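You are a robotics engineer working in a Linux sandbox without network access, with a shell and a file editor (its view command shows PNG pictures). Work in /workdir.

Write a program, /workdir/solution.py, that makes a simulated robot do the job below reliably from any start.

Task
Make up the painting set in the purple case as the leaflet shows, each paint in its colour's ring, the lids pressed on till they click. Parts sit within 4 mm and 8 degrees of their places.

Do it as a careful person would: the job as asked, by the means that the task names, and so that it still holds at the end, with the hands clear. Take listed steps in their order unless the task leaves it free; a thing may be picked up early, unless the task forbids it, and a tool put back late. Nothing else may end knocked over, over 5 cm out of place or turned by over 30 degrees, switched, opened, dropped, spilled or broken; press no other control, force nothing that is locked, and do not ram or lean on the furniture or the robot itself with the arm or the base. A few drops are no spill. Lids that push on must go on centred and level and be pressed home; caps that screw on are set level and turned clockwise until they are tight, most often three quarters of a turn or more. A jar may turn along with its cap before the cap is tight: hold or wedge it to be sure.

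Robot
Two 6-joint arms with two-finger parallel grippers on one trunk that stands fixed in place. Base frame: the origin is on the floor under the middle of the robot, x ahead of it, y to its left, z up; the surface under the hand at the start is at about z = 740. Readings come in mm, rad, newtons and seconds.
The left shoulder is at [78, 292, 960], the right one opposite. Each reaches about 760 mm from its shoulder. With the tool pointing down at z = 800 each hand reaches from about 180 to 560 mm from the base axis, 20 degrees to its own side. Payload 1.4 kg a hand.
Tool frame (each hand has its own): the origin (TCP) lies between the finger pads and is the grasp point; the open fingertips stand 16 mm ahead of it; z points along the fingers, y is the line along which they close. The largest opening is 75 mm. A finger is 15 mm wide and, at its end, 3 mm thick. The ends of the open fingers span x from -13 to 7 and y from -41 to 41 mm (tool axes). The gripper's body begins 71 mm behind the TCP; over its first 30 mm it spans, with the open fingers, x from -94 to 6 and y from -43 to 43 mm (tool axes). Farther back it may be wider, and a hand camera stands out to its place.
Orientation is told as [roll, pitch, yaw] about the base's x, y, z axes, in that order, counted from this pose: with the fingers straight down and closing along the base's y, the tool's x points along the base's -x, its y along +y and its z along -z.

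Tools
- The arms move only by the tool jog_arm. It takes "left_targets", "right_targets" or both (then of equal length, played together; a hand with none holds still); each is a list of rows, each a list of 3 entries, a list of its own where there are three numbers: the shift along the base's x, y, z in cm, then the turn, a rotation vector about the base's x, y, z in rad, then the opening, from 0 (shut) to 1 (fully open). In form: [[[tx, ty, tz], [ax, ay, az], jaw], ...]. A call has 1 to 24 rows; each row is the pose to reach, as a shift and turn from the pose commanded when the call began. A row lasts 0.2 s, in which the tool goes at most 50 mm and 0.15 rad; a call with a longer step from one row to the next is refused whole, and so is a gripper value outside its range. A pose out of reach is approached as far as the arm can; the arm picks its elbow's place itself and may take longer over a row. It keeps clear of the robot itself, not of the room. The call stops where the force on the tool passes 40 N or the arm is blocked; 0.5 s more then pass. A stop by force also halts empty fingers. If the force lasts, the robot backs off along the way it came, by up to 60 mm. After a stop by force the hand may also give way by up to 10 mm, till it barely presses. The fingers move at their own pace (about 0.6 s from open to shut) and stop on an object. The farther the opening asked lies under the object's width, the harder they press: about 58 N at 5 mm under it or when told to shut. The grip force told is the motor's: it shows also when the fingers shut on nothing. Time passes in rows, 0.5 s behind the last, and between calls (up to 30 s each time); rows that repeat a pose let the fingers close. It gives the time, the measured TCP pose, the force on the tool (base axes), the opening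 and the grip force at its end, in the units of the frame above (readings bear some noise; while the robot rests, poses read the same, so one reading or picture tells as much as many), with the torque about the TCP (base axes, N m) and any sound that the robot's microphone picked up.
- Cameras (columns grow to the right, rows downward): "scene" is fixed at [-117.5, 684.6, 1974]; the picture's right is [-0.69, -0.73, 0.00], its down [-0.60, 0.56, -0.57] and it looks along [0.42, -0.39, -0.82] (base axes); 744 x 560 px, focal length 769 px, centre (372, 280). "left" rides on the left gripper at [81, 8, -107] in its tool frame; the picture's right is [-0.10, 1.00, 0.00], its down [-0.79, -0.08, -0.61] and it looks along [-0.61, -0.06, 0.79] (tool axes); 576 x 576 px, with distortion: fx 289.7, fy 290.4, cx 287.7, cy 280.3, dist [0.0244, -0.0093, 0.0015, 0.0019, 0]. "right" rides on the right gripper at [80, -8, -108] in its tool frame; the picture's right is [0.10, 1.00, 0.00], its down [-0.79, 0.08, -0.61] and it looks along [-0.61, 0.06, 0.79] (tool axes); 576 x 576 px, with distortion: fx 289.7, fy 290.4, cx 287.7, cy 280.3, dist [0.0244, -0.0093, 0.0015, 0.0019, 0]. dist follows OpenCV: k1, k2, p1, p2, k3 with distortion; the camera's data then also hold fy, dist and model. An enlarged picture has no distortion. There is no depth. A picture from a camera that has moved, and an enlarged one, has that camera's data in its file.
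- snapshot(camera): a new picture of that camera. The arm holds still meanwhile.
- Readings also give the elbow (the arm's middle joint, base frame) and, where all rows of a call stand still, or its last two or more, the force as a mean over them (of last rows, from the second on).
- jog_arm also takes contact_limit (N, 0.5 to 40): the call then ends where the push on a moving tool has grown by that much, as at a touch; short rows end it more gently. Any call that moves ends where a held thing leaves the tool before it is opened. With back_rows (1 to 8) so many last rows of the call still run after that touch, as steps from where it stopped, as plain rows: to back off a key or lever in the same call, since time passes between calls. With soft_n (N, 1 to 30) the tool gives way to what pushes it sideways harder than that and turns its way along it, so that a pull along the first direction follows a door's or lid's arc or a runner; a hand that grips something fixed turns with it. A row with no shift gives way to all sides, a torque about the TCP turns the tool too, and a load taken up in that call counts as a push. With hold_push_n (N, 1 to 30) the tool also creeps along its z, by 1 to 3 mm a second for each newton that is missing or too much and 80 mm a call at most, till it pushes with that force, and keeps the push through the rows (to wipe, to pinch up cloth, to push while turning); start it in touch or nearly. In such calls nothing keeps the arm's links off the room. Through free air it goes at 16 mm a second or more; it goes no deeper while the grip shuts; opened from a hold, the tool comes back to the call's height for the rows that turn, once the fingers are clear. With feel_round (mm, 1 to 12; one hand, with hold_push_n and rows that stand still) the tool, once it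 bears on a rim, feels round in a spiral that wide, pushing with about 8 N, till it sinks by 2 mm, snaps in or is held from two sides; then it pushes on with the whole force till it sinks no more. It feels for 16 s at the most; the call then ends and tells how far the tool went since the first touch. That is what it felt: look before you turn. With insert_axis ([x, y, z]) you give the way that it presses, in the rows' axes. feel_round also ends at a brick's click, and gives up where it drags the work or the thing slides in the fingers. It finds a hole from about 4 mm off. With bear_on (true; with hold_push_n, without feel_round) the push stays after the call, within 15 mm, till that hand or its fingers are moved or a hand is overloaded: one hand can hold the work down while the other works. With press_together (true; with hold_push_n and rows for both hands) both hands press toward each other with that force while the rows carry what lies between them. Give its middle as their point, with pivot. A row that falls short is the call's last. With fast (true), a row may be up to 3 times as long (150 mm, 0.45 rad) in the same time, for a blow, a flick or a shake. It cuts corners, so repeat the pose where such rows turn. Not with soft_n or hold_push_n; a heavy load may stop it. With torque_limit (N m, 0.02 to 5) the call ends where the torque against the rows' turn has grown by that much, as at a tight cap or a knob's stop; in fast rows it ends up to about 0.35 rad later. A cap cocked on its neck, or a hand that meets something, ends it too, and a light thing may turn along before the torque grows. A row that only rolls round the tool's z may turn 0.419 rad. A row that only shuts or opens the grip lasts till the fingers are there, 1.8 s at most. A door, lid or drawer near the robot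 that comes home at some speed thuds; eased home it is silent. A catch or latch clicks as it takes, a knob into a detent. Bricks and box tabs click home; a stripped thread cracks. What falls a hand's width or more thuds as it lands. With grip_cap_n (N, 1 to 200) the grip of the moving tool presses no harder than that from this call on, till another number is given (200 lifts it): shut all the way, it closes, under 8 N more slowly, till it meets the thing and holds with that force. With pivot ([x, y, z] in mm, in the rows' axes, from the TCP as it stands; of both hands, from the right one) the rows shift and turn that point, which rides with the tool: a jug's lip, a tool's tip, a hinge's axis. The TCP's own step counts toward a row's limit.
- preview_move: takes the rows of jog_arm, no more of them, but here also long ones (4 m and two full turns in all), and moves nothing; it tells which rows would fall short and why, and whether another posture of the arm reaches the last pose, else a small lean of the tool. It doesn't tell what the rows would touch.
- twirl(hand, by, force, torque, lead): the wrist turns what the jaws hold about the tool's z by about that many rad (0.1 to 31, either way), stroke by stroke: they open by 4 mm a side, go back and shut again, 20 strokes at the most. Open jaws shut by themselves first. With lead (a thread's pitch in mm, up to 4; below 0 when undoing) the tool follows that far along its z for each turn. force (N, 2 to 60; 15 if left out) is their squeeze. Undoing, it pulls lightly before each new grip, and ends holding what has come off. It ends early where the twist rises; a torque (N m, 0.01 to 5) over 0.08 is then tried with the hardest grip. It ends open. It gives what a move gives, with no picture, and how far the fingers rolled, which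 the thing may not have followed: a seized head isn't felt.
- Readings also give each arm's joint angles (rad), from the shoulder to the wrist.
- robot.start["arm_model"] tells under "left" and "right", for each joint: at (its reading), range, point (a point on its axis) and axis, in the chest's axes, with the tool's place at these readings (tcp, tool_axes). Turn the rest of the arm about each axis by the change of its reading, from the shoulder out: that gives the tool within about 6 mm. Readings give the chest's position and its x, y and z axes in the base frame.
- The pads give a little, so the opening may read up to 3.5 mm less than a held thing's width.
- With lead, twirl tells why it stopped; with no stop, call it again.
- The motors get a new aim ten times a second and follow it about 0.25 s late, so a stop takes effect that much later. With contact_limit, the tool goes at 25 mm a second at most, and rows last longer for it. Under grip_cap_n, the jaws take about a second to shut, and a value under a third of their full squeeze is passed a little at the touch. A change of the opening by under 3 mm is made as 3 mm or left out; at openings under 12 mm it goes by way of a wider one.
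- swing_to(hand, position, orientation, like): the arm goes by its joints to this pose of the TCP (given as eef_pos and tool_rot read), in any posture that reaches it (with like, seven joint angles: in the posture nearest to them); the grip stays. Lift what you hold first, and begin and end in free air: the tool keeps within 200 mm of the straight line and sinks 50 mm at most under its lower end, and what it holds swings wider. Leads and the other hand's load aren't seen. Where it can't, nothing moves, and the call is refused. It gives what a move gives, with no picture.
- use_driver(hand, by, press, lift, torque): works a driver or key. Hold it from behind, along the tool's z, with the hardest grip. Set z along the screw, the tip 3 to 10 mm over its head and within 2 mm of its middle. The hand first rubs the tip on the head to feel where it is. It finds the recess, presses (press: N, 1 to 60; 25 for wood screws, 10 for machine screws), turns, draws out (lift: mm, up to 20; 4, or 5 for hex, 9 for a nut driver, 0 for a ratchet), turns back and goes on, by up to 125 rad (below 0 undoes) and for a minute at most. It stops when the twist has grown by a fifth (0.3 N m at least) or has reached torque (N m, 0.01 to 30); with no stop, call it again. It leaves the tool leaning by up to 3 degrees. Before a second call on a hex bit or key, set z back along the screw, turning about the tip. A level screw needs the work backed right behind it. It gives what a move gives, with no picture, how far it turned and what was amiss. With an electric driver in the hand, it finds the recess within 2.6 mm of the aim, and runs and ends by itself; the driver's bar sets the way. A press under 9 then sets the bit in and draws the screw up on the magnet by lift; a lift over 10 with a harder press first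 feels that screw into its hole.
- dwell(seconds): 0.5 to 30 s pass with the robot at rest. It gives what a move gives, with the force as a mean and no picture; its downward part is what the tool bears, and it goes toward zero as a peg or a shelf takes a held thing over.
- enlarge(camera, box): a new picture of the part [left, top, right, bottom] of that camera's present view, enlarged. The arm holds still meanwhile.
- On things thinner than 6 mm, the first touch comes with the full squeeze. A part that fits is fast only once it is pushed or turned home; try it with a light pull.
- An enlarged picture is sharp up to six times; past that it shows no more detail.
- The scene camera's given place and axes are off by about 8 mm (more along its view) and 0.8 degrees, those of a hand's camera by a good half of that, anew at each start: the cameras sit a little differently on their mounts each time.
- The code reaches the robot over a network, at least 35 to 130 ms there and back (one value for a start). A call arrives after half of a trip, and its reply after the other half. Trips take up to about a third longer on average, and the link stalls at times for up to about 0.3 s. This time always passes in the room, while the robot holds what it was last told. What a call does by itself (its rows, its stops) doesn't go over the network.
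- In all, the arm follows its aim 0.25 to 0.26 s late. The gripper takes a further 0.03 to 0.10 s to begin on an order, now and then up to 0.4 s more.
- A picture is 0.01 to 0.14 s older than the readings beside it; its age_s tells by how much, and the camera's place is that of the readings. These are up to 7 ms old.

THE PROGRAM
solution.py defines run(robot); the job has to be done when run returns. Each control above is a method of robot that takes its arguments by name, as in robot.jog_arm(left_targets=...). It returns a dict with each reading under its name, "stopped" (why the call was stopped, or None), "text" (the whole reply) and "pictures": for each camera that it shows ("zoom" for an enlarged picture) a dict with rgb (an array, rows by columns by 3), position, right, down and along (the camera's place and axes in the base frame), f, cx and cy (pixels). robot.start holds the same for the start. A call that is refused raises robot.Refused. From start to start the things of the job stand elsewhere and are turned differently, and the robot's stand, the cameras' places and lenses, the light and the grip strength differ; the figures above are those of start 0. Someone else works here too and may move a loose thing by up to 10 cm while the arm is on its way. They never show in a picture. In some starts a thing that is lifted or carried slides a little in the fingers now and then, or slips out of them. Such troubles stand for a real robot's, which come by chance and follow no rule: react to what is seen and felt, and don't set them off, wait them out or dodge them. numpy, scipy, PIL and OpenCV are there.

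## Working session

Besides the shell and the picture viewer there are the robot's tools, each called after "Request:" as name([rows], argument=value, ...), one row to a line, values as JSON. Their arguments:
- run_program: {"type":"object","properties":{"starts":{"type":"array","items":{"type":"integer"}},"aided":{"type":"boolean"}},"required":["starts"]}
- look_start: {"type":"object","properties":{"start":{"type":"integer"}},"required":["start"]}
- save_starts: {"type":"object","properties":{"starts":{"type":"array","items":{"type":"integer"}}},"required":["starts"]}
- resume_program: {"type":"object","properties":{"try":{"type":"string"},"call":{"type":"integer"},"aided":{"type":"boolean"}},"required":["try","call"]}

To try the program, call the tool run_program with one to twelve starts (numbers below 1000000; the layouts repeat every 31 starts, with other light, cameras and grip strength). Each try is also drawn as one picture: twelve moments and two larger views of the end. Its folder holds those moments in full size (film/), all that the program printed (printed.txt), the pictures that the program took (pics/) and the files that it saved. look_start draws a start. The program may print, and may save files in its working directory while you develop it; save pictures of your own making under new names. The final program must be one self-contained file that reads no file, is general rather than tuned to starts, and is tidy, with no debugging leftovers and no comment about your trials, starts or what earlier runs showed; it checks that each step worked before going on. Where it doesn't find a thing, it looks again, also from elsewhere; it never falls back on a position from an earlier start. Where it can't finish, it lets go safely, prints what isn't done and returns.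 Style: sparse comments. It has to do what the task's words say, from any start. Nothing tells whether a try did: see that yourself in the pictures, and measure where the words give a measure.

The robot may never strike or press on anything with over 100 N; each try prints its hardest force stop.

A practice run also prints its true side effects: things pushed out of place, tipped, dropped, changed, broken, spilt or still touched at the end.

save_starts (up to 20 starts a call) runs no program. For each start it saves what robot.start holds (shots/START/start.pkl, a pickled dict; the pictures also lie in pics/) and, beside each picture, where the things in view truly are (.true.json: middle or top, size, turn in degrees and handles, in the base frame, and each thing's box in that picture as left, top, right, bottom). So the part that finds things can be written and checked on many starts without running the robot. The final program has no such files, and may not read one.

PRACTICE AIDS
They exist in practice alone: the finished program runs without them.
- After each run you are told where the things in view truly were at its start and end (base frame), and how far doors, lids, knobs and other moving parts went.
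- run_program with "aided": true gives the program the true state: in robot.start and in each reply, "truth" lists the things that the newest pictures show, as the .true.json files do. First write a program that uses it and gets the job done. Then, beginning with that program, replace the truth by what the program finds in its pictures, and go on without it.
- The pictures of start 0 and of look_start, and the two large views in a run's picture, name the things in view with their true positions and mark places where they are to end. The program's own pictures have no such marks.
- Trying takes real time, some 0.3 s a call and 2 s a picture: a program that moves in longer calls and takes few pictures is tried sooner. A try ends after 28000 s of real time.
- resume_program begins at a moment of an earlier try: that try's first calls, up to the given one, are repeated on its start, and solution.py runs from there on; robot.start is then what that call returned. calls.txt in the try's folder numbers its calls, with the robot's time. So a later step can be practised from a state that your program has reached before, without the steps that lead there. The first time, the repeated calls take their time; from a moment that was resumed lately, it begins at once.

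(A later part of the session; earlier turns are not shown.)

```bash
cd /workdir; ls; wc -l src/*.py; cat src/10_base.py src/50_rig.py
```

```text
dev
pics
runs
shots
solution.py
src
start0
  123 src/10_base.py
   30 src/15_shapes.py
  152 src/20_view.py
  145 src/30_case.py
   75 src/35_gripper.py
  325 src/36_parts.py
  152 src/40_arm.py
  156 src/50_rig.py
  150 src/55_world.py
  219 src/57_plan.py
  117 src/60_sight.py
  327 src/70_job.py
 1971 total
import copy
import itertools

import numpy as np
import cv2
from scipy.optimize import least_squares
from scipy.spatial.transform import Rotation

TABLE = 740.0
SIDE = {"left": 1.0, "right": -1.0}
DOWN = np.diag([-1.0, 1.0, -1.0])
DEG = np.pi / 180
UP = np.array([0.0, 0.0, 1.0])


def turn(axis, a):
    R = np.zeros(np.shape(a) + (3, 3))
    i, j = (axis + 1) % 3, (axis + 2) % 3
    R[..., axis, axis] = 1
    R[..., i, i] = R[..., j, j] = np.cos(a)
    R[..., j, i], R[..., i, j] = np.sin(a), -np.sin(a)
    return R


def rx(a):
    return turn(0, a)


def ry(a):
    return turn(1, a)


def rz(a):
    return turn(2, a)


def expm(v):
    return cv2.Rodrigues(np.asarray(v, float))[0]


def logm(R):
    return Rotation.from_matrix(R).as_rotvec()


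def vec(*parts):
    return np.stack(np.broadcast_arrays(*parts), -1).astype(float)


def pose(p=(0, 0, 0), R=np.eye(3)):
    T = np.zeros(np.broadcast_shapes(np.shape(p)[:-1], R.shape[:-2]) + (4, 4))
    T[..., :3, :3], T[..., :3, 3], T[..., 3, 3] = R, p, 1
    return T


def flat(x, y, yaw=0.0, z=TABLE):
    return pose(vec(x, y, z), rz(yaw))


def raised(T, dz):
    return pose(vec(0, 0, dz)) @ T


def inv(T):
    R = T[..., :3, :3].swapaxes(-1, -2)
    return pose(-(R @ T[..., :3, 3:])[..., 0], R)


def apply(T, P):
    if T.ndim == 2:
        return np.asarray(P) @ T[:3, :3].T + T[:3, 3]
    return np.asarray(P) @ T[..., :3, :3].swapaxes(-1, -2) + T[..., None, :3, 3]


def nudged(T, x):
    """T shifted by x[:3] and turned about its own origin by x[3:], both in the outer frame."""
    return pose(T[:3, 3] + x[:3], expm(x[3:]) @ T[:3, :3])


def between(A, B):
    return np.r_[B[:3, 3] - A[:3, 3], logm(B[:3, :3] @ A[:3, :3].T)]


def yaw_of(T):
    return np.arctan2(T[..., 1, 0] - T[..., 0, 1], T[..., 0, 0] + T[..., 1, 1])


def wrap(a, period=2 * np.pi):
    return (a + period / 2) % period - period / 2


def norm(v):
    return np.linalg.norm(v, axis=-1)


def unit(v):
    return v / (norm(v)[..., None] + 1e-12)


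def lifted(P, z):
    return np.c_[P, np.broadcast_to(z, len(P))]


def circle(r, n=48):
    a = np.arange(n) * 2 * np.pi / n
    return r * np.c_[np.cos(a), np.sin(a)]


def resample(P, step):
    Q = np.r_[P, P[:1]]
    s = np.r_[0, np.cumsum(norm(np.diff(Q, axis=0)))]
    t = np.linspace(0, s[-1], int(round(s[-1] / step)), endpoint=False)
    return np.c_[np.interp(t, s, Q[:, 0]), np.interp(t, s, Q[:, 1])]


def outward(P):
    t = unit(np.roll(P, -1, 0) - np.roll(P, 1, 0))
    return np.c_[t[:, 1], -t[:, 0]]


def outline(text):
    return np.array(text.split(), float).reshape(-1, 2) / 10




class Setback(Exception):
    """A step did not turn out as planned."""


class Rig:
    """Moves the arms and takes pictures in true, calibrated coordinates.

    The joints are soft: they stop short of their aim by LAG, and a force is made by aiming past the pose.
    Each joint is brought to a fine pose from one known side, from SLACK away."""
    LAG = np.array([2.8, 8.0, 3.0, 2.0, 3.5, 3.0]) / 1000
    SLACK = np.array([14.0, 26.0, 18.0, 18.0, 14.0, 14.0]) / 1000
    CREEP = np.array([1, 0.6, 0.35, 0.17, 0.05, 0])
    GIVE = 1 / np.array([80.0, 75.0, 80.0, 10.0, 10.0, 10.0]) + FLEX

    def __init__(self, robot):
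        self.robot, self.pictures = robot, robot.start["pictures"]
        self.take(robot.start)
        self.aim, self.jaw, self.parked = dict(self.read), dict.fromkeys(SIDE, 75.0), dict.fromkeys(SIDE, False)
        self.white = {name: View(picture).white for name, picture in self.pictures.items()}
        self.cal = Calibration({hand: inv(self.read[hand]) @ given_pose(self.pictures[hand]) for hand in SIDE})
        self.way, self.miss = np.ones(6), np.zeros(6)

    def take(self, state):
        self.state = state
        turns = {hand: Rotation.from_euler("xyz", state[hand + "_tool_rot"]).as_matrix() for hand in SIDE}
        self.read = {hand: pose(state[hand + "_eef_pos"], turns[hand] @ DOWN) for hand in SIDE}

    def q(self, hand):
        return np.delete(self.state[hand + "_joint angles"], 2)

    def opening(self, hand):
        return self.state[hand + "_opening"]

    def tool(self, hand):
        q = self.q(hand)
        return self.cal.tool(hand, q) @ inv(forward(hand, q)) @ self.read[hand]

    def sent(self, hand):
        return inverse(hand, self.aim[hand])[0]

    def joints(self, hand, T, least=0.3):
        """Joint angles for tool poses, drawn in to keep `least` mm of reach in hand and kept off the trunk."""
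        q, spare = self.cal.joints(hand, T)
        inward = unit((root(hand) - T[..., :3, 3]) * [1, 1, 0])
        shift = inward * (least - spare).clip(0)[..., None] + vec(crowding(forward(hand, q)), 0, 0)
        return self.cal.joints(hand, pose(shift) @ T)[0]

    def swing(self, hand, q):
        T = forward(hand, q)
        self.take(self.robot.swing_to(hand=hand, position=T[:3, 3].tolist(), like=np.insert(q, 2, 0).tolist(),
                                      orientation=Rotation.from_matrix(T[:3, :3] @ DOWN).as_euler("xyz").tolist()))
        self.aim[hand] = self.read[hand] if self.state["stopped"] else T

    def play(self, hand, rows, jaws=None, **options):
        """Goes through rows of joint angles."""
        jaws = np.broadcast_to(self.jaw[hand] if jaws is None else jaws, len(rows)).clip(0, 75)
        aims, last = [], self.aim[hand]
        for T, jaw in zip(forward(hand, np.clip(rows, LOW, HIGH)), jaws):
            x = between(last, T)
            n = int(max(norm(x[:3]) / 49.5, norm(x[3:]) / 0.145)) + 1
            aims, last = aims + [(nudged(last, x * k / n), jaw) for k in range(1, n + 1)], T
        while aims:
            steps = [between(self.aim[hand], T) for T, _ in aims[:24]]
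            steps = list(itertools.takewhile(lambda x: norm(x[3:]) < 2.4, steps))
            targets = [[(x[:3] / 10).tolist(), x[3:].tolist(), float(jaw / 75)] for x, (_, jaw) in zip(steps, aims)]
            self.take(self.robot.jog_arm(**{hand + "_targets": targets}, **options))
            (self.aim[hand], self.jaw[hand]), aims = aims[len(steps) - 1], aims[len(steps):]
            if self.state["stopped"]:
                self.aim[hand] = self.read[hand]
                raise Setback("the arm stopped: " + self.state["stopped"])
            if "out of reach" in self.state["text"]:
                note("OUT OF REACH", self.state["text"][-200:])  # dev
                self.swing(hand, self.q(hand).clip(LOW, HIGH))

    def route(self, hand, stations, step):
        """Rows from the present command through true tool poses, eased in and out at each."""
        rows, share = [self.sent(hand)], np.linspace(0, 1, 41)
        stations = [self.tool(hand)] + list(stations)
        room = [np.clip(self.cal.joints(hand, T)[1], 0.3, 12) for T in stations]
        room[1:-1] = np.maximum(room[1:-1], min(room[0], room[-1]) + 2)
        for A, B, ends in zip(stations, stations[1:], zip(room, room[1:])):
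            q = self.joints(hand, sweep(hand, A, B, len(share)), np.interp(share, (0, 1), ends))
            lead = np.where((len(rows) == 1) & (abs(q[20] - q[0]) > 0.005), np.sign(q[20] - q[0]) * self.LAG, rows[-1] - q[0])
            q = (q + (1 - share[:, None]) ** 2 * lead).clip(LOW, HIGH)
            dense = forward(hand, q)
            moves = np.array([between(S, T) for S, T in zip(dense, dense[1:])])
            cost = np.max([norm(moves[:, :3]) / step, norm(moves[:, 3:]) / 0.14, abs(np.diff(q, axis=0)).max(1) / 0.18], 0)
            cost = np.r_[0, np.cumsum(cost + 1e-6)]
            k = np.arange(int(cost[-1] + 2.2)) + 0.5
            marks = np.cumsum(np.minimum(np.minimum(k, k[::-1]) / 2.2, 1))
            rows += list(vec(*[np.interp(marks / marks[-1] * cost[-1], cost, c) for c in q.T]))
        return np.array(rows[1:])

    def move(self, hand, *stations, jaw=None, step=45.0, rest=0):
        rows = self.route(hand, stations, step)
        self.play(hand, np.r_[rows, np.tile(rows[-1], (rest, 1))], jaw)

    def arrive(self, hand, *stations, jaw=None, step=45.0):
        """Creeps onto the last pose from the sides that a descent from there keeps, and notes what it misses."""
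        q = self.joints(hand, raised(stations[-1], np.array([0, -10])))
        self.way = np.where(q[1] - q[0] < -0.002, -1, 1)
        rows = self.route(hand, stations, step)
        blend = np.linspace(0, 1, min(len(rows), 4) + 1)[1:, None]
        rows[-len(blend):] += blend * self.way * (self.LAG - self.SLACK)
        self.play(hand, np.r_[rows, q[0] + self.way * (self.LAG - self.SLACK * self.CREEP[:, None])], jaw)
        self.miss = between(self.tool(hand), self.cal.tool(hand, q[0])) * [0.7, 0.7, 0.7, 0, 0, 0]

    def descent(self, hand, T, top):
        """Rows that come straight down onto T from `top` mm above it, after `arrive`."""
        heights = np.r_[top + np.array([0, 0, -0.5, -1.5, -3]), np.linspace(top - 5, 2, max(int(top / 9), 1) + 1), 0.5, 0]
        fade = np.r_[1, self.CREEP, np.zeros(len(heights))][:len(heights), None]
        return self.joints(hand, raised(nudged(T, self.miss), heights)) + self.way * (self.LAG - self.SLACK * fade)

    def led(self, rows):
        """Rows that go on from a descent, each joint led by its lag in the way that it turns."""
        way, out = self.way, []
        for before, q in zip(rows, rows[1:]):
            way = np.where(abs(q - before) > 0.002, np.sign(q - before), way)
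            out.append(q + way * self.LAG)
        return np.array(out)

    def push(self, hand, q, point, force):
        """The change of aim that makes a point of the tool bear on things with this force, in N."""
        lever = (forward(hand, q + 1e-4 * np.eye(6)) - forward(hand, q)) @ np.r_[point, 1] / 0.1
        return self.GIVE * (np.asarray(force) @ lever[:, :3].T)

    def grip(self, hand, jaw, **options):
        self.play(hand, [self.sent(hand)], jaw, **options)

    def look(self, name, box=None):
        height, width = self.pictures[name]["rgb"].shape[:2]
        reply = self.robot.enlarge(camera=name, box=[float(b) for b in (box or (0, 0, width, height))])
        view = View(reply["pictures"]["zoom"], name, self.white[name])
        self.white[name] = view.white
        if name != "scene":
            view.q, view.opening = self.q(name), self.opening(name)
            self.read[name] = view.given @ inv(self.cal.mounts[name])
            hide_gripper(view, self.cal.mount(name), 1.5)
        for hand in SIDE:
            if hand != name and (name == "scene" or not self.parked[hand]):
                hide_arm(view, self.cal.camera(view), self.cal.base(hand) @ np.array(links(hand, self.q(hand))))
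        return view

    def look_at(self, name, points):
        """An enlarged picture that takes in these points."""
        p = self.pictures[name]
        cam = nudged(given_pose(p), self.cal.of("scene")) if name == "scene" else \
            self.tool(name) @ self.cal.mount(name)
        v = apply(inv(cam), points)
        size = np.array(p["rgb"].shape[1::-1])
        u = (p["f"] * v[:, :2] / np.maximum(v[:, 2:], 1) + [p["cx"], p["cy"]]).clip(0, size)
        half = size / 2 * max((np.ptp(u, axis=0) / size).max(), 1 / 6)
        middle = ((u.max(0) + u.min(0)) / 2).clip(half, size - half)
        return self.look(name, [*(middle - half), *(middle + half)])
```

```bash
cd /workdir; cat src/70_job.py
```

```text
GRIP = 25.0
HOVER, POISE = 45.0, 12.0
# How a part is edged in: tipped by so many degrees, so many mm short of the wall, then pushed to it with so many N.
EDGING = {"brush": (3.0, 2.5, 0.8), "lid": (7.0, -2.0, -0.8), "other": (8.0, 2.5, 1.0)}
# Row by row: mm below the mouth, and the shares of the tip, the shortfall and the push.
STROKE = np.array([[1.5, 1, 1, 0], [2, 1, 0.4, 0.5], [2.5, 1, 0, 1], [2.5, 1, 0, 1], [4, 0.9, 0, 1], [6, 0.7, 0, 0.9],
                   [8, 0.45, 0, 0.8], [9, 0.2, 0, 0.6], [10, 0.05, 0, 0.3], [10, 0, 0, 0]])


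class Job:
    def __init__(self, robot):
        self.rig = Rig(robot)
        self.cal = self.rig.cal
        self.world = World(self.cal)
        self.sight = Sight(self.rig, self.world)
        self.planner = Planner(self.world)
        self.hand, self.held = None, None

    def use(self, hand):
        """Brings this arm out over the table, or none, and the other out of its way."""
        rig = self.rig
        if hand == self.hand:
            return
        if self.hand:
            self.travel(ready(self.hand), jaw=75)
            rig.swing(self.hand, PARKED)
        if hand:
            rig.swing(hand, self.cal.joints(hand, ready(hand))[0])
        self.hand, rig.parked = hand, {h: h != hand for h in SIDE}

    def stations(self, T, part=None, jaw=0.0):
        """The way up, across and down to a tool pose, no higher than needed."""
        hand, here = self.hand, self.rig.tool(self.hand)
        P = self.planner.points(hand, np.eye(4), max(self.rig.opening(hand), jaw))
        if part:
            P = np.r_[P, apply(self.held, body_points(part.model))]
        H = cv2.dilate(self.world.heights(part), disc(6))
        for detour, z in itertools.product((False, True), np.arange(TABLE + 20, TABLE + 200, 7.0)):
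            tops = [raised(S, max(z - S[2, 3], 0)) for S in (here, T)]
            if detour:
                tops.insert(1, sweep(hand, *tops, 3)[1])
                tops[1][0, 3] = 380
            if all(self.world.clearance(H, apply(sweep(hand, A, B, 40), P)).min() > 14 for A, B in zip(tops, tops[1:])):
                break
        return tops[int(tops[0][2, 3] < here[2, 3] + 1):] + [T] * int(tops[-1][2, 3] > T[2, 3] + 1)

    def travel(self, T, jaw=75.0, rest=0):
        self.rig.move(self.hand, *self.stations(T, jaw=jaw), jaw=jaw, rest=rest)

    def close_up(self, model, T, margin=1.5):
        return self.rig.look_at(self.hand, apply(T, body_points(model) * [margin, margin, 1]))

    def vantage(self, hand, target, distance, heading, tilt):
        """A tool pose within reach from which the target shows clear of the fingers, or None."""
        d, mount = target - root(hand), self.cal.mount(hand)
        for f, lean, more in itertools.product((1, 0.7, 0.4), (0, 12, -12, 24), (0, 40)):
            R = attitude(np.arctan2(d[1], d[0]) + heading * f * DEG, (tilt + lean) * DEG)
            T = pose(target - R @ apply(mount, (distance + more) * unit(np.array([0, -0.42, 1]))), R)
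            q, spare = self.cal.joints(hand, T)
            if spare > 12 and (q > LOW + 0.03).all() and (q < HIGH - 0.03).all() and T[2, 3] > TABLE + 110:
                return T
        return None

    def find_case(self):
        self.use(None)
        view = self.rig.look("scene")
        T = find_case(view, self.cal.camera(view))
        if T is None:
            raise Setback("the case was not found")
        self.cal.x[40:] = T[0, 3], T[1, 3], yaw_of(T)
        self.cal.loosen_case(40)
        self.sight.case(self.rig.look_at("scene", self.sight.case_corners()), self.sight.bodies(), rough=True)

    def calibrate(self, hand):
        self.use(hand)
        fingers = 0
        for heading, tilt, distance in ((0, 20, 360), (70, 10, 300), (35, 45, 330), (-35, 45, 330), (-70, 10, 300)):
            T = self.vantage(hand, self.cal.case()[:3, 3], distance, heading, tilt)
            if T is not None:
                self.rig.move(hand, T, rest=4)
                view = self.rig.look(hand)
                self.sight.case(view, rough=True)
                fingers += fingers < 2 and self.sight.fingers(view)

    def survey(self):
        """Looks over the table with the scene camera, tile by tile."""
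        self.use(None)
        world, size = self.world, np.array([240.0, 440.0])
        lows = [np.array([x, y]) for x in 130 + size[0] * np.arange(3) for y in -610 + size[1] * np.arange(3)]
        views = [self.rig.look_at("scene", rectangle(-55, size[0] + 55, -55, size[1] + 55) + [*low, TABLE]) for low in lows]
        for view in views + [self.rig.look("scene")] * (world.leaflet is None):
            world.chart(view, self.cal.camera(view))
        world.find_leaflet()
        for view, low in zip(views, lows):
            self.sight.scan(view, low - 70, low + size + 70)
        if not world.rests:
            world.rests = [p.pose for p in world.loose("brush")]

    def places(self, name):
        taken = [p.place for p in self.world.parts if p.model.name == name]
        return [p for p in {"brush": SLOTS, "lid": PAINTS}.get(name, [name]) if p not in taken]

    def urgency(self, part):
        """Far parts come first, while the case is low; then those on the side of the arm in use."""
        far = min(norm(part.xy - root(hand)[:2]) for hand in SIDE)
        return far * 10 if far > 640 else SIDE[self.hand or "left"] * part.xy[1]

    def step(self, names):
        for _ in range(40):
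            todo = [p for name in names for p in self.world.loose(name)]
            if not todo:
                return
            part = max(todo, key=self.urgency)
            try:
                self.transfer(part)
            except Setback as setback:
                print(f"{part.model.name}: {setback}")
                self.recover(part)

    def recover(self, part):
        self.rig.grip(self.hand, 75)
        self.held = None
        self.world.parts.remove(part)

    def transfer(self, part):
        move = self.approach(part)
        if move.pull is not None:
            return self.drag(part, move)
        self.pick(part, move)
        if move.place:
            self.insert(part, move)
        else:
            self.set_down(part, move)

    def plan(self, part, before=None):
        move = self.planner.plan(part, self.places(part.model.name), self.hand, before)
        if move is None:
            raise Setback("no way to take it")
        note("PLAN", part.model.name, part.xy, move.hand, np.arccos(-move.grasp[2, 2]) / DEG, move.place, move.cost)  # dev
        return move

    def approach(self, part):
        """Brings the open hand over the part and sights it there till it is seen at rest; gives the move to make."""
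        move = self.plan(part)
        for _ in range(5):
            self.use(move.hand)
            hover, jaw = raised(part.pose @ move.grasp, HOVER), max(move.opening, 50)
            self.rig.arrive(move.hand, *self.stations(hover, jaw=jaw), jaw=jaw)
            for margin in (3.0, 2.0, 2.0):
                last, T = part.pose, self.sight.lying(self.close_up(part.model, part.pose, margin), part)
                if T is None:
                    raise Setback("it is not where it was")
                part.pose = level(T)
                if margin < 3 and norm(between(last, part.pose)[:2]) < 2.5:
                    break
            else:
                continue
            move = self.plan(part, move)
            off = between(hover, raised(part.pose @ move.grasp, HOVER))
            if move.hand == self.hand and norm(off[:3]) < 12 and norm(off[3:]) < 6 * DEG:
                return move
        raise Setback("it does not lie still")

    def pick(self, part, move):
        rig, hand, top, rows = self.rig, self.hand, HOVER, np.zeros((0, 6))
        for _ in range(3):
            T = part.pose @ move.grasp
            rig.play(hand, np.r_[rows, rig.descent(hand, T, top)], move.opening)
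            seen = self.sight.lying(self.close_up(part.model, part.pose), part, 10)
            if seen is None:
                raise Setback("it is not between the fingers")
            part.pose, tool = level(seen), rig.tool(hand)
            off = between(tool, part.pose @ move.grasp)
            across = off[:3] @ tool[:3, 1]
            note("around", off[:3], across, off[3:] / DEG, "miss", between(tool, T)[:3], rig.miss[:3])  # dev
            if norm(off[:3] - across * tool[:3, 1]) < (2.5 if move.firm else 1.6) and abs(across) < 4 and norm(off[3:]) < 7 * DEG:
                break
            rig.miss[:3] += 0.8 * between(tool, T)[:3].clip(-6, 6)
            top, rows = 30, rig.route(hand, [raised(tool, 30)], 15)
        rig.grip(hand, 0, grip_cap_n=GRIP if move.firm else GRIP / 2)
        note("gripped", rig.opening(hand), move.width, rig.state[hand + "_gripper_force"])  # dev
        if not -5 < rig.opening(hand) - move.width < 4:
            raise Setback("the fingers missed it")
        self.held = inv(rig.tool(hand)) @ part.pose
        self.held[1, 3] = inv(move.grasp)[1, 3]
        self.check_hold(part)

    def check_hold(self, part):
        held = self.sight.in_hand(self.close_up(part.model, self.rig.tool(self.hand) @ self.held), part.model, self.held)
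        if held is None:
            raise Setback("it is not in the fingers")
        self.held = held

    def carry(self, part, T):
        """Brings the held part to a pose and sights it in the fingers there."""
        self.rig.arrive(self.hand, *self.stations(T @ inv(self.held), part), step=35)
        self.check_hold(part)

    def low_side(self, part, move, tip, attempt):
        """The level direction, square to the grip, in which the part's leading edge is to lie."""
        goal, maps = self.cal.case() @ move.goal, self.planner.maps(part)
        ahead = unit(np.cross((goal @ inv(self.held))[:3, 1], UP))
        drift = self.cal.case()[:3, 3] - self.first_case[:3, 3]
        options = []
        for u in (ahead, -ahead):
            T = tipped(raised(goal, mouth(part.model)), u, 0, tip) @ inv(self.held)
            cost = float(self.planner.strain(self.hand, T, move.width, maps))
            options.append((min(cost, 30) + drift @ u / 10 + 2 * (part.model.name == "brush") * (u @ goal[:3, 1]), u))
        options.sort(key=lambda option: option[0])
        return options[attempt % 2 if options[1][0] < 20 else 0][1]

    def insert(self, part, move):
        model = part.model
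        tip, short, force = EDGING.get(model.name, EDGING["other"])
        for attempt in range(10):
            aside = 1.5 * (attempt >= 3) * rz(2.4 * attempt)[:, 0]
            if self.edge_in(part, move, self.low_side(part, move, tip, attempt), tip, short, force, aside):
                break
        else:
            raise Setback("it does not go in")
        if model.name == "lid" and not any(self.press(force) for force in (22, 28, 34)):
            raise Setback("it does not click")
        self.release(move)
        part.place = move.place
        view = self.rig.look(self.hand)
        self.cal.loosen_case(2)
        self.sight.case(view, self.sight.bodies())
        self.sight.seated(view, part)

    def edge_in(self, part, move, u, tip, short, force, aside):
        """One try: dips the leading edge, slides it to the wall and levels the part as it sinks."""
        rig, hand, model = self.rig, self.hand, part.model
        top = raised(move.goal, mouth(model))
        for _ in range(3):
            poised = raised(tipped(self.cal.case() @ top, u, -short, tip), POISE)
            self.carry(part, poised)
            now = rig.tool(hand) @ self.held
            self.cal.loosen_case(1)
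            case = self.sight.case(rig.look(hand), self.sight.bodies(part) + [(model, now)])
            if case is None:
                raise Setback("the case is not where it was")
            off = between(now, raised(tipped(case @ top, u, -short, tip), POISE))
            if norm(off[:3]) < 7 and norm(off[3:]) < 6 * DEG:
                break
        goal = pose(aside) @ case @ top
        T = np.array([raised(tipped(goal, u, -short * s, tip * t), -depth) for depth, t, s, _ in STROKE]) @ inv(self.held)
        q = rig.joints(hand, pose(rig.miss[:3]) @ T)
        q = q + rig.push(hand, q[0], self.held[:3, 3], force * STROKE[:, 3:] * u)
        rig.play(hand, np.r_[rig.descent(hand, T[0], POISE + STROKE[0, 0]), rig.led(q)])
        end = between(case @ top, rig.tool(hand) @ self.held)
        note("EDGE", model.name, "off", off[:3], off[3:] / DEG, "miss", rig.miss[:3], "u", u[:2], "end", end[:3], end[3:] / DEG)  # dev
        return end[2] < -3.2

    def press(self, force):
        """Bears straight down on the held lid; gives whether it was heard to click."""
        rig, hand = self.rig, self.hand
        bear = rig.push(hand, rig.q(hand), self.held[:3, 3], -force * UP)
        rows = rig.sent(hand) + np.array([0, 0, 0.3, 0.6, 0.85, 1, 1, 1, 0.6, 0.25, 0])[:, None] * bear
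        before = rig.tool(hand)  # dev
        try:
            rig.play(hand, rows, 0, grip_cap_n=200)
        except Setback as setback:
            print(f"lid: {setback}")
        note("PRESS", force, between(before, rig.tool(hand))[:3], "snap" in rig.state["text"])  # dev
        return "snap" in rig.state["text"]

    def release(self, move):
        rig, hand = self.rig, self.hand
        self.held = None
        rows = np.r_[[rig.sent(hand)] * 2, rig.route(hand, [raised(rig.tool(hand), 40)], 15)]
        rig.play(hand, rows, move.width + RELEASE)

    def set_down(self, part, move):
        rig, hand = self.rig, self.hand
        self.carry(part, raised(move.goal, 20))
        rig.play(hand, rig.descent(hand, raised(move.goal, -3) @ inv(self.held), 23))
        part.pose = flat(*(rig.tool(hand) @ self.held)[:2, 3], yaw_of(move.goal))
        self.release(move)

    def drag(self, part, move):
        rig, hand = self.rig, self.hand
        T = part.pose @ move.grasp
        share = np.r_[0, 0, 0, (1 - np.cos(np.linspace(0, np.pi, int(norm(move.pull) / 9) + 2))) / 2]
        q = rig.joints(hand, pose(rig.miss[:3] + share[:, None] * move.pull) @ T)
        q = q + [rig.push(hand, row, np.zeros(3), -2.5 * UP + 1.5 * unit(move.pull) * (s > 0)) for row, s in zip(q, share)]
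        rig.play(hand, rig.descent(hand, T, HOVER), 0)
        note("drag touch", between(T, rig.tool(hand))[:3])  # dev
        rig.play(hand, q)
        note("drag end", between(T, rig.tool(hand))[:3], move.pull)  # dev
        part.pose = pose((rig.tool(hand) - T)[:3, 3] * [1, 1, 0]) @ part.pose
        rig.move(hand, raised(rig.tool(hand), 40), step=15)

    def prepare(self):
        for hand in SIDE:
            self.rig.swing(hand, PARKED)
        self.rig.parked = dict.fromkeys(SIDE, True)
        self.find_case()
        for hand in SIDE:
            self.calibrate(hand)
        self.survey()
        self.first_case = self.cal.case()

    def run(self):
        self.prepare()
        for names in (list(FIGURES), ["brush"], list(PAINTS), ["lid"]):
            self.step(names)
        self.use(None)


def ready(hand):
    return pose((320, 300 * SIDE[hand], 930), attitude(0, 10 * DEG))


def mouth(model):
    """How far above its end a part meets its place."""
    return 9.5 if model.name == "lid" else FOAM - FLOOR


def tipped(T, u, shift, degrees):
    """T shifted along the level direction u, with its edge on that side tipped down."""
    return nudged(T, np.r_[shift * u, degrees * DEG * np.cross(UP, u)])


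def run(robot):
    Job(robot).run()
```

```bash
cd /workdir; cat src/55_world.py src/57_plan.py
```

```text
class Part:
    def __init__(self, model, T):
        self.model, self.pose = model, T
        self.place = None

    @property
    def xy(self):
        return self.pose[:2, 3]


def level(T):
    return flat(*T[:2, 3], yaw_of(T), T[2, 3])


def rectangle(x0, x1, y0, y1):
    return np.array([[x0, y0, 0], [x1, y0, 0], [x1, y1, 0], [x0, y1, 0]], float)


def disc(radius):
    n = int(radius)
    return (norm(vec(*np.mgrid[-n:n + 1, -n:n + 1])) <= radius).astype(np.uint8)


class World:
    """The table as seen so far: its bare places, the leaflet, the brushes' rest and the parts."""
    LOW, HIGH, CELL = np.array([0.0, -800.0]), np.array([1100.0, 900.0]), 2.0

    def __init__(self, cal):
        self.cal, self.parts, self.rests, self.leaflet = cal, [], [], None
        self.grid = vec(*np.meshgrid(*[np.arange(a, b, self.CELL) for a, b in zip(self.LOW, self.HIGH)]))
        self.green, self.pale, self.dark = np.zeros((3,) + self.grid.shape[:2], bool)
        self.mat = np.zeros(self.grid.shape[:2], np.float32)

    def cell(self, P):
        return (P[..., :2] - self.LOW) / self.CELL

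    def on_case(self, P, margin=0.0):
        case = self.cal.case()
        return (abs((P[..., :2] - case[:2, 3]) @ case[:2, :2]) < [160 + margin, 104 + margin]).all(-1)

    def behind_leaflet(self, P):
        if self.leaflet is None:
            return np.full(P.shape[:-1], -1.0)
        Q = (P[..., :2] - self.leaflet[:2, 3]) @ self.leaflet[:2, :2]
        return np.where(abs(Q[..., 1]) < 225, Q[..., 0], -1.0)

    def chart(self, view, cam):
        logs, shown, P = view.plan_view(cam, TABLE, self.LOW, self.HIGH, self.CELL)
        shown &= norm(P[..., :2] - cam[:2, 3]) < 2.2 * (cam[2, 3] - TABLE)
        light, plain = logs.mean(-1) - view.light, abs(greenness(logs) - 0.02) < 0.065
        self.green |= shown & table_green(logs)
        self.pale |= shown & plain & (light > -0.7)
        self.dark |= shown & plain & (light < -0.8)
        dark = cv2.morphologyEx((self.dark & ~self.green).astype(np.float32), cv2.MORPH_OPEN, disc(5))
        self.mat = 3 * cv2.morphologyEx(dark, cv2.MORPH_CLOSE, disc(20))

    def find_leaflet(self):
        """Its foot is the long border between the table and paper behind the case."""
        side = (self.pale & ~self.green).astype(np.float32)[::2, ::2] - self.green[::2, ::2]
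        P = self.grid[::2, ::2]
        d = P - self.cal.case()[:2, 3]
        allowed = (d[..., 0] > 120) & (d[..., 0] < 420) & (abs(d[..., 1]) < 160)
        best = 0.45
        for yaw in np.arange(-14, 15, 2) * DEG:
            Q = vec(*np.meshgrid(np.arange(-80, 81, 4), np.arange(-216, 217, 4))) @ rz(yaw)[:2, :2]
            template = (np.sign(Q[..., 0]) * (abs(Q) < [18, 205]).all(-1)).astype(np.float32)
            score = cv2.filter2D(side, -1, template / abs(template).sum()) * allowed
            if score.max() > best:
                best, self.leaflet = score.max(), flat(*P.reshape(-1, 2)[score.argmax()], yaw)

    def ground(self, model, xy):
        """The height of the foot of a part that lies here."""
        if model.name == "brush" and any(norm(T[:2, 3] - xy) < 12 for T in self.rests):
            return TABLE + model.rest
        if self.on_case(xy):
            return TABLE + FOAM
        return TABLE + float(sample(self.mat, self.cell(xy)[None, None])[0, 0])

    def heights(self, without=None):
        """How high things stand over the table, cell by cell."""
        H = np.maximum(self.mat, (3.5 * self.behind_leaflet(self.grid)).clip(0, 320).astype(np.float32))

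        def draw(T, P, height):
            cv2.fillPoly(H, [np.round(self.cell(apply(T, P)) * 8).astype(np.int32)], float(height), shift=3)

        for T in self.rests:
            draw(T, rectangle(-22, 22, -45, 51), 5)
            draw(T, rectangle(-22, 22, -40, -26), 14)
            draw(T, rectangle(-22, 22, 28, 42), 14)
        case = self.cal.case()
        draw(case, rectangle(-160, 160, -104, 104), RIM)
        draw(case, rectangle(-153, 153, -97, 97), FOAM)
        for slot in SLOTS:
            draw(case, lifted(CASE.holes[slot], 0), FLOOR)
        for part in sorted(self.parts, key=lambda p: self.pose_of(p)[2, 3] + p.model.height):
            if part is not without:
                T = self.pose_of(part)
                draw(T, lifted(part.model.rim, 0), T[2, 3] - TABLE + part.model.height + 1)
        return H

    def pose_of(self, part):
        return self.cal.case() @ home(part.model, part.place) if part.place else part.pose

    def clearance(self, H, P):
        """The least height of each set of points over the map H."""
        i = self.cell(P).round().astype(int)
        under = H[i[..., 1].clip(0, H.shape[0] - 1), i[..., 0].clip(0, H.shape[1] - 1)]
        return (P[..., 2] - TABLE - under).min(-1)

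    def bare_spots(self, H, radius):
        bare = cv2.morphologyEx(self.green.astype(np.uint8), cv2.MORPH_CLOSE, disc(16)) & (H == 0)
        room = cv2.distanceTransform(bare.astype(np.uint8), cv2.DIST_L2, 5)[::5, ::5] * self.CELL
        P = self.grid[::5, ::5]
        room[(P[..., 0] > 660) | (abs(P[..., 1]) > 600)] = 0
        spots = []
        while room.max() > radius:
            spots.append(P.reshape(-1, 2)[np.minimum(room, radius + 35).argmax()])
            room[norm(P - spots[-1]) < 45] = 0
        return np.reshape(spots, (-1, 2))

    def loose(self, name=None):
        return [p for p in self.parts if not p.place and name in (None, p.model.name)]

    def missing(self, name):
        return COUNTS.get(name, 1) - sum(p.model.name == name for p in self.parts)

    def absorb(self, fit):
        """Takes a sighting as the known part nearest to it, or as a new one."""
        T, name = level(fit.pose), fit.model.name
        here = [p for p in self.loose() if norm(p.xy - T[:2, 3]) < (30 if p.model is fit.model else 20)]
        same = [p for p in here if p.model is fit.model]
        if not same and self.missing(name) <= 0:
            if name in COUNTS or fit.share < 0.7 or not self.loose(name):
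                return None
            same = self.loose(name)
        part = same[0] if same else Part(fit.model, T)
        part.pose = T
        self.parts = [p for p in self.parts if p not in here and p is not part] + [part]
        return part


COUNTS = {"lid": len(PAINTS), "brush": len(SLOTS)}
LID_ON = FLOOR + 20.5


def home(model, place):
    """Where a part ends, in the case's frame."""
    return flat(*{**FIGURES, **PAINTS, **SLOTS}[place], 0, LID_ON if model.name == "lid" else FLOOR)


HEADINGS = np.arange(36) * 10 * DEG
TILTS = np.array([0, 10, 19, 27, 34, 40, 45, 49, 52, 55, 58, 60, -14, -26, -36]) * DEG
PAD = resample(np.array([[5.7, 16.3], [-6.5, 16.3], [-46, -27.5], [5.7, -27.5]]), 0.5)
STOPOVER = 9.0
RELEASE = 8.0


def pad_span(tilt, height):
    """From the TCP: the pad's lowest level, and how far back and ahead it reaches within `height` above that."""
    Q = np.insert(PAD, 1, 0, axis=1) @ attitude(0, tilt).T
    low = Q[:, 2].min()
    x = Q[Q[:, 2] <= low + height, 0]
    return low, x.min(), x.max()


def pinch(P, N, back, ahead):
    """For pads from x = back to ahead closing along y: the middle, the width and how askew the contacts push."""
    inside = (P[:, 0] > back) & (P[:, 0] < ahead)
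    if inside.sum() < 8:
        return 0.0, 0.0, np.pi
    P, N = P[inside], N[inside]
    touch = [s * P[:, 1] > (s * P[:, 1]).max() - 0.35 for s in (1, -1)]
    width, (a, b) = np.ptp(P[:, 1]), [P[t, 0] for t in touch]
    skew = np.arctan2(max(a.min() - b.max(), b.min() - a.max(), 0), width)
    slope = max(np.arcsin(max(N[t, 0].min(), -N[t, 0].max(), 0)) for t in touch)
    return (P[:, 1].max() + P[:, 1].min()) / 2, width, max(skew, 0.7 * slope)


class Grasps:
    """The ways to hold a part, as arrays; `pose` is the tool in the part's frame.

    Those not marked `firm` hold a pot high and by its near side, only to bring it within reach."""

    def __init__(self, model):
        rows = list(self.of_brush() if model.name == "brush" else self.of_upright(model))
        self.pose, self.heading, self.tilt, self.width, self.opening, self.cost, self.firm = map(np.array, zip(*rows))
        if model.name == "brush":
            self.twins = pose((0, 0, 5)) @ pose(R=ry(np.arange(-6, 7) * 12 * DEG)) @ pose((0, 0, -5))
        else:
            n = model.symmetry or len(HEADINGS)
            self.twins = flat(0, 0, np.arange(n) * 2 * np.pi / n, 0)

    @staticmethod
    def of_brush():
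        for i in (9, 27):
            for j, tilt in enumerate(TILTS[:8]):
                low, back, ahead = pad_span(tilt, 4)
                for lean in np.arange(-4, 5) * 12 * DEG:
                    G = pose((0, 0, 5), rz(HEADINGS[i]) @ rx(lean)) @ pose((-(back + ahead) / 2, 0, -3.5 - low),
                                                                          attitude(0, tilt))
                    yield G, i, j, 10.0, 24.0, (lean / 0.5) ** 2, True

    @staticmethod
    def of_upright(model):
        rim, pot = resample(model.rim, 0.5), model.name in PAINTS
        foot = 3.0 if model.name == "lid" else 12.0 if pot else 7.0
        kinds = [(True, foot, (0, 3, -3, 6, -6) if model.symmetry else (0,))]
        kinds += [(False, 21.0, (shift,)) for shift in (0, -4, -7, -10, -12) if pot]
        for (j, tilt), (firm, foot, shifts) in itertools.product(enumerate(TILTS), kinds):
            if not firm and tilt < 50 * DEG:
                continue
            low, back, ahead = pad_span(tilt, min(model.height - 1.5 - foot, 9))
            _, far_back, far_ahead = pad_span(tilt, model.height + 2 - foot)
            half = min((ahead - back) / 2, 11)
            middle = back + half
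            for i, heading in enumerate(HEADINGS):
                P, N = rim @ rz(heading)[:2, :2], outward(rim) @ rz(heading)[:2, :2]
                options = []
                for shift in shifts:
                    pinches = [pinch(P, N, shift + e - half, shift + e + half) for e in (0, -1.5, 1.5)]
                    askew = np.mean([p[2] for p in pinches])
                    options.append(((askew / (13 * DEG)) ** 2 + (shift / 6) ** 2, shift, *pinches[0][:2]))
                cost, shift, y, width = min(options)
                x = shift - middle
                swept = P[(P[:, 0] > x + far_back - 3) & (P[:, 0] < x + far_ahead + 3), 1]
                if cost < 4 or not firm:
                    yield (pose(R=rz(heading)) @ pose((x, y, foot - low), attitude(0, tilt)), i, j, width,
                           min(2 * abs(swept - y).max() + 14, 75), (cost if firm else 4 + 2 * cost) + 2 * (tilt < 0), firm)


class Move:
    """One pick and place: `grasp` is the tool in the part's frame; `goal` is a pose in the case or on the table."""

    def __init__(self, hand, grasps, i, goal, place, cost):
        self.hand, self.index, self.goal, self.place, self.cost = hand, i, goal, place, cost
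        self.grasp, self.width, self.opening = grasps.pose[i], grasps.width[i], grasps.opening[i]
        self.firm, self.pull = grasps.firm[i], None


class Drag:
    """Shut fingertips on a flat part's top, at `grasp` in its frame, draw it along by `pull`."""

    def __init__(self, hand, grasp, pull, cost):
        self.hand, self.grasp, self.pull, self.cost = hand, grasp, pull, cost
        self.index, self.opening, self.place = None, 0.0, None


class Planner:
    def __init__(self, world):
        self.world, self.cal = world, world.cal
        self.grasps = {}

    def points(self, hand, T, opening):
        P, side = hand_points(self.cal.mount(hand))
        return apply(T, P) + (np.asarray(opening)[..., None] * side / 2)[..., None] * T[..., None, :3, 1]

    def maps(self, part):
        H = self.world.heights(part)
        return H, cv2.dilate(H, disc(1.5)), cv2.dilate(H, disc(4))

    def strain(self, hand, T, opening, maps):
        """The cost of standing at tool poses: infinite out of reach or in collision."""
        shape, T = T.shape[:-2], T.reshape(-1, 4, 4)
        opening, cost = np.broadcast_to(opening, shape).ravel(), np.full(len(T), np.inf)
        q, spare = inverse(hand, inv(self.cal.base(hand)) @ T)
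        i = np.flatnonzero((spare > 0.5) & (q > LOW - 0.15).all(1) & (q < HIGH + 0.15).all(1))
        both = np.array([self.cal.joints(hand, raised(T[i], dz))[0] for dz in (0, 50)])
        room = np.delete(np.minimum(both - LOW, HIGH - both), 2, axis=2).min((0, 2), initial=9)
        ok = (room > 0.03) & (both[0, :, 2] > LOW[2]) & (both[0, :, 2] < 2.6) & (crowding(forward(hand, both[0])) == 0)
        i, room = i[ok], room[ok]
        for k in range(0, len(i), 2000):
            some = i[k:k + 2000]
            P = self.points(hand, T[some], opening[some])
            tight, wide = [self.world.clearance(H, P) for H in maps[1:]]
            cost[some] = np.where(tight < 0, np.inf, 2.0 * (wide < 0) + (2 - tight).clip(0))
        tilt = np.arccos((-T[i, 2, 2]).clip(-1, 1))
        cost[i] += (tilt / 0.75) ** 4 + 4 * (1 - room / 0.25).clip(0) ** 2 + 3 * (1 - spare[i] / 20).clip(0) ** 2
        return cost.reshape(shape)

    def plan(self, part, places, busy=None, before=None):
        """The first move of the cheapest way into one of the places, by way of the table where need be."""
        model, case, maps = part.model, self.cal.case(), self.maps(part)
        if model.name not in self.grasps:
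            self.grasps[model.name] = Grasps(model)
        g = self.grasps[model.name]
        goals = np.concatenate([home(model, place) @ g.twins for place in places])
        take, leave, target = {}, {}, {}
        for hand in SIDE:
            take[hand] = self.strain(hand, part.pose @ g.pose, g.opening, maps) + g.cost + 1.0 * (hand != busy)
            if before and before.hand == hand and before.index is not None:
                take[hand][before.index] -= 2
            kinds = np.flatnonzero(g.firm & ((g.heading == 0) | bool(model.symmetry)))
            T = raised(case @ goals, short_of_home(model))[:, None] @ g.pose[kinds]
            cost = 2 * self.strain(hand, T, g.width[kinds] + (2 if model.name == "brush" else RELEASE), maps)
            leave[hand], target[hand] = np.full(len(g.pose), np.inf), np.zeros((len(g.pose), 2), int)
            if model.symmetry:
                leave[hand][kinds], target[hand][kinds, 0] = cost.min(0), cost.argmin(0)
            else:
                for n, k in enumerate(kinds):
                    alike = g.firm & (g.tilt == g.tilt[k])
                    leave[hand][alike], target[hand][alike, 0] = cost[:, n].min(), cost[:, n].argmin()
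                    target[hand][alike, 1] = g.heading[alike]
        moves = []
        for hand in SIDE:
            i = (take[hand] + leave[hand]).argmin()
            k, back = target[hand][i]
            moves.append(Move(hand, g, i, goals[k] @ flat(0, 0, -HEADINGS[back], 0), places[k // len(g.twins)],
                              take[hand][i] + leave[hand][i]))
        if min(m.cost for m in moves) > STOPOVER:
            moves += self.by_table(model, g, maps, take, leave)
        best = min(moves, key=lambda m: m.cost)
        if not np.isfinite(best.cost) and model.name not in (*PAINTS, "brush"):
            best = min((self.drag(hand, part, g, maps) for hand in SIDE), key=lambda m: m.cost)
        return best if np.isfinite(best.cost) else None

    def by_table(self, model, g, maps, take, leave):
        spots = self.world.bare_spots(maps[0], model.radius + 12)
        if not len(spots):
            return []
        turned = (np.arange(len(HEADINGS))[:, None] + g.heading) % len(HEADINGS)
        costs = {}
        for hand in SIDE:
            table = np.full((len(spots), len(HEADINGS), len(TILTS), 2), np.inf, np.float32)
            for j, firm in set(zip(g.tilt, g.firm)):
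                alike = np.flatnonzero((g.tilt == j) & (g.firm == firm))
                i = alike[g.cost[alike].argmin()]
                T = flat(spots[:, :1], spots[:, 1:], HEADINGS - HEADINGS[g.heading[i]]) @ g.pose[i]
                table[:, :, j, int(firm)] = self.strain(hand, T, g.opening[alike].max(), maps)
            costs[hand] = table[:, turned, g.tilt, g.firm.astype(int)]
        to_go = dict(leave)
        for _ in range(3):
            onward = np.min([(costs[h] + to_go[h] + g.cost).min(2) for h in SIDE], 0) + STOPOVER
            via = {h: (costs[h] + onward[..., None]).reshape(-1, len(g.pose)) for h in SIDE}
            to_go = {h: np.minimum(leave[h], via[h].min(0)) for h in SIDE}
        moves = []
        for hand in SIDE:
            total = take[hand] + via[hand].min(0)
            i = total.argmin()
            spot, k = divmod(via[hand][:, i].argmin(), len(HEADINGS))
            moves.append(Move(hand, g, i, flat(*spots[spot], HEADINGS[k]), None, total[i]))
        return moves

    def drag(self, hand, part, g, maps):
        """The best way to draw a flat part over the table to where it can be taken."""
        inward = unit((root(hand) - part.pose[:3, 3]) * [1, 1, 0])
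        azimuth = np.arctan2(-inward[1], -inward[0])
        slants = np.array([0, 30, 45, 52, 57, 60, 63]) * DEG
        R = np.concatenate([attitude(azimuth, slants)] + [attitude(azimuth + s * np.pi / 2, 0, -s * slants) for s in (1, -1)])
        tips = R @ np.array([[x, y, 16.3] for x in (5.7, -6.5) for y in (-2.7, 2.7)]).T
        touch = np.c_[R[:, :2, 2] * 16.3, tips[:, 2].min(1)]
        T = pose(apply(part.pose, UP * part.model.height) + 3 * inward - touch, R)
        best = Drag(hand, None, None, np.inf)
        for angle, length in itertools.product(np.arange(-5, 7) * 30 * DEG, (30, 50, 75, 110)):
            pull = length * rz(angle) @ inward
            path = pose(np.linspace(0, 1, 8)[:, None] * pull)
            if self.world.clearance(maps[0], apply(path @ raised(part.pose, 3.5), lifted(part.model.rim * 1.2, 0))).min() < 0:
                continue
            onward = min((self.strain(h, path[-1] @ part.pose @ g.pose, g.opening, maps) + g.cost).min() for h in SIDE)
            cost = self.strain(hand, path[:, None] @ T, 0.0, maps).max(0) + min(onward, 30 - pull @ inward / 10) + length / 40
            if cost.min() < best.cost:
                best = Drag(hand, inv(part.pose) @ T[cost.argmin()], pull, cost.min())
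        return best


def short_of_home(model):
    """How far above its end a part is let go, so that the fingers stay off the case."""
    return 3.0 if model.name in FIGURES or model.name == "brush" else 0.0
```

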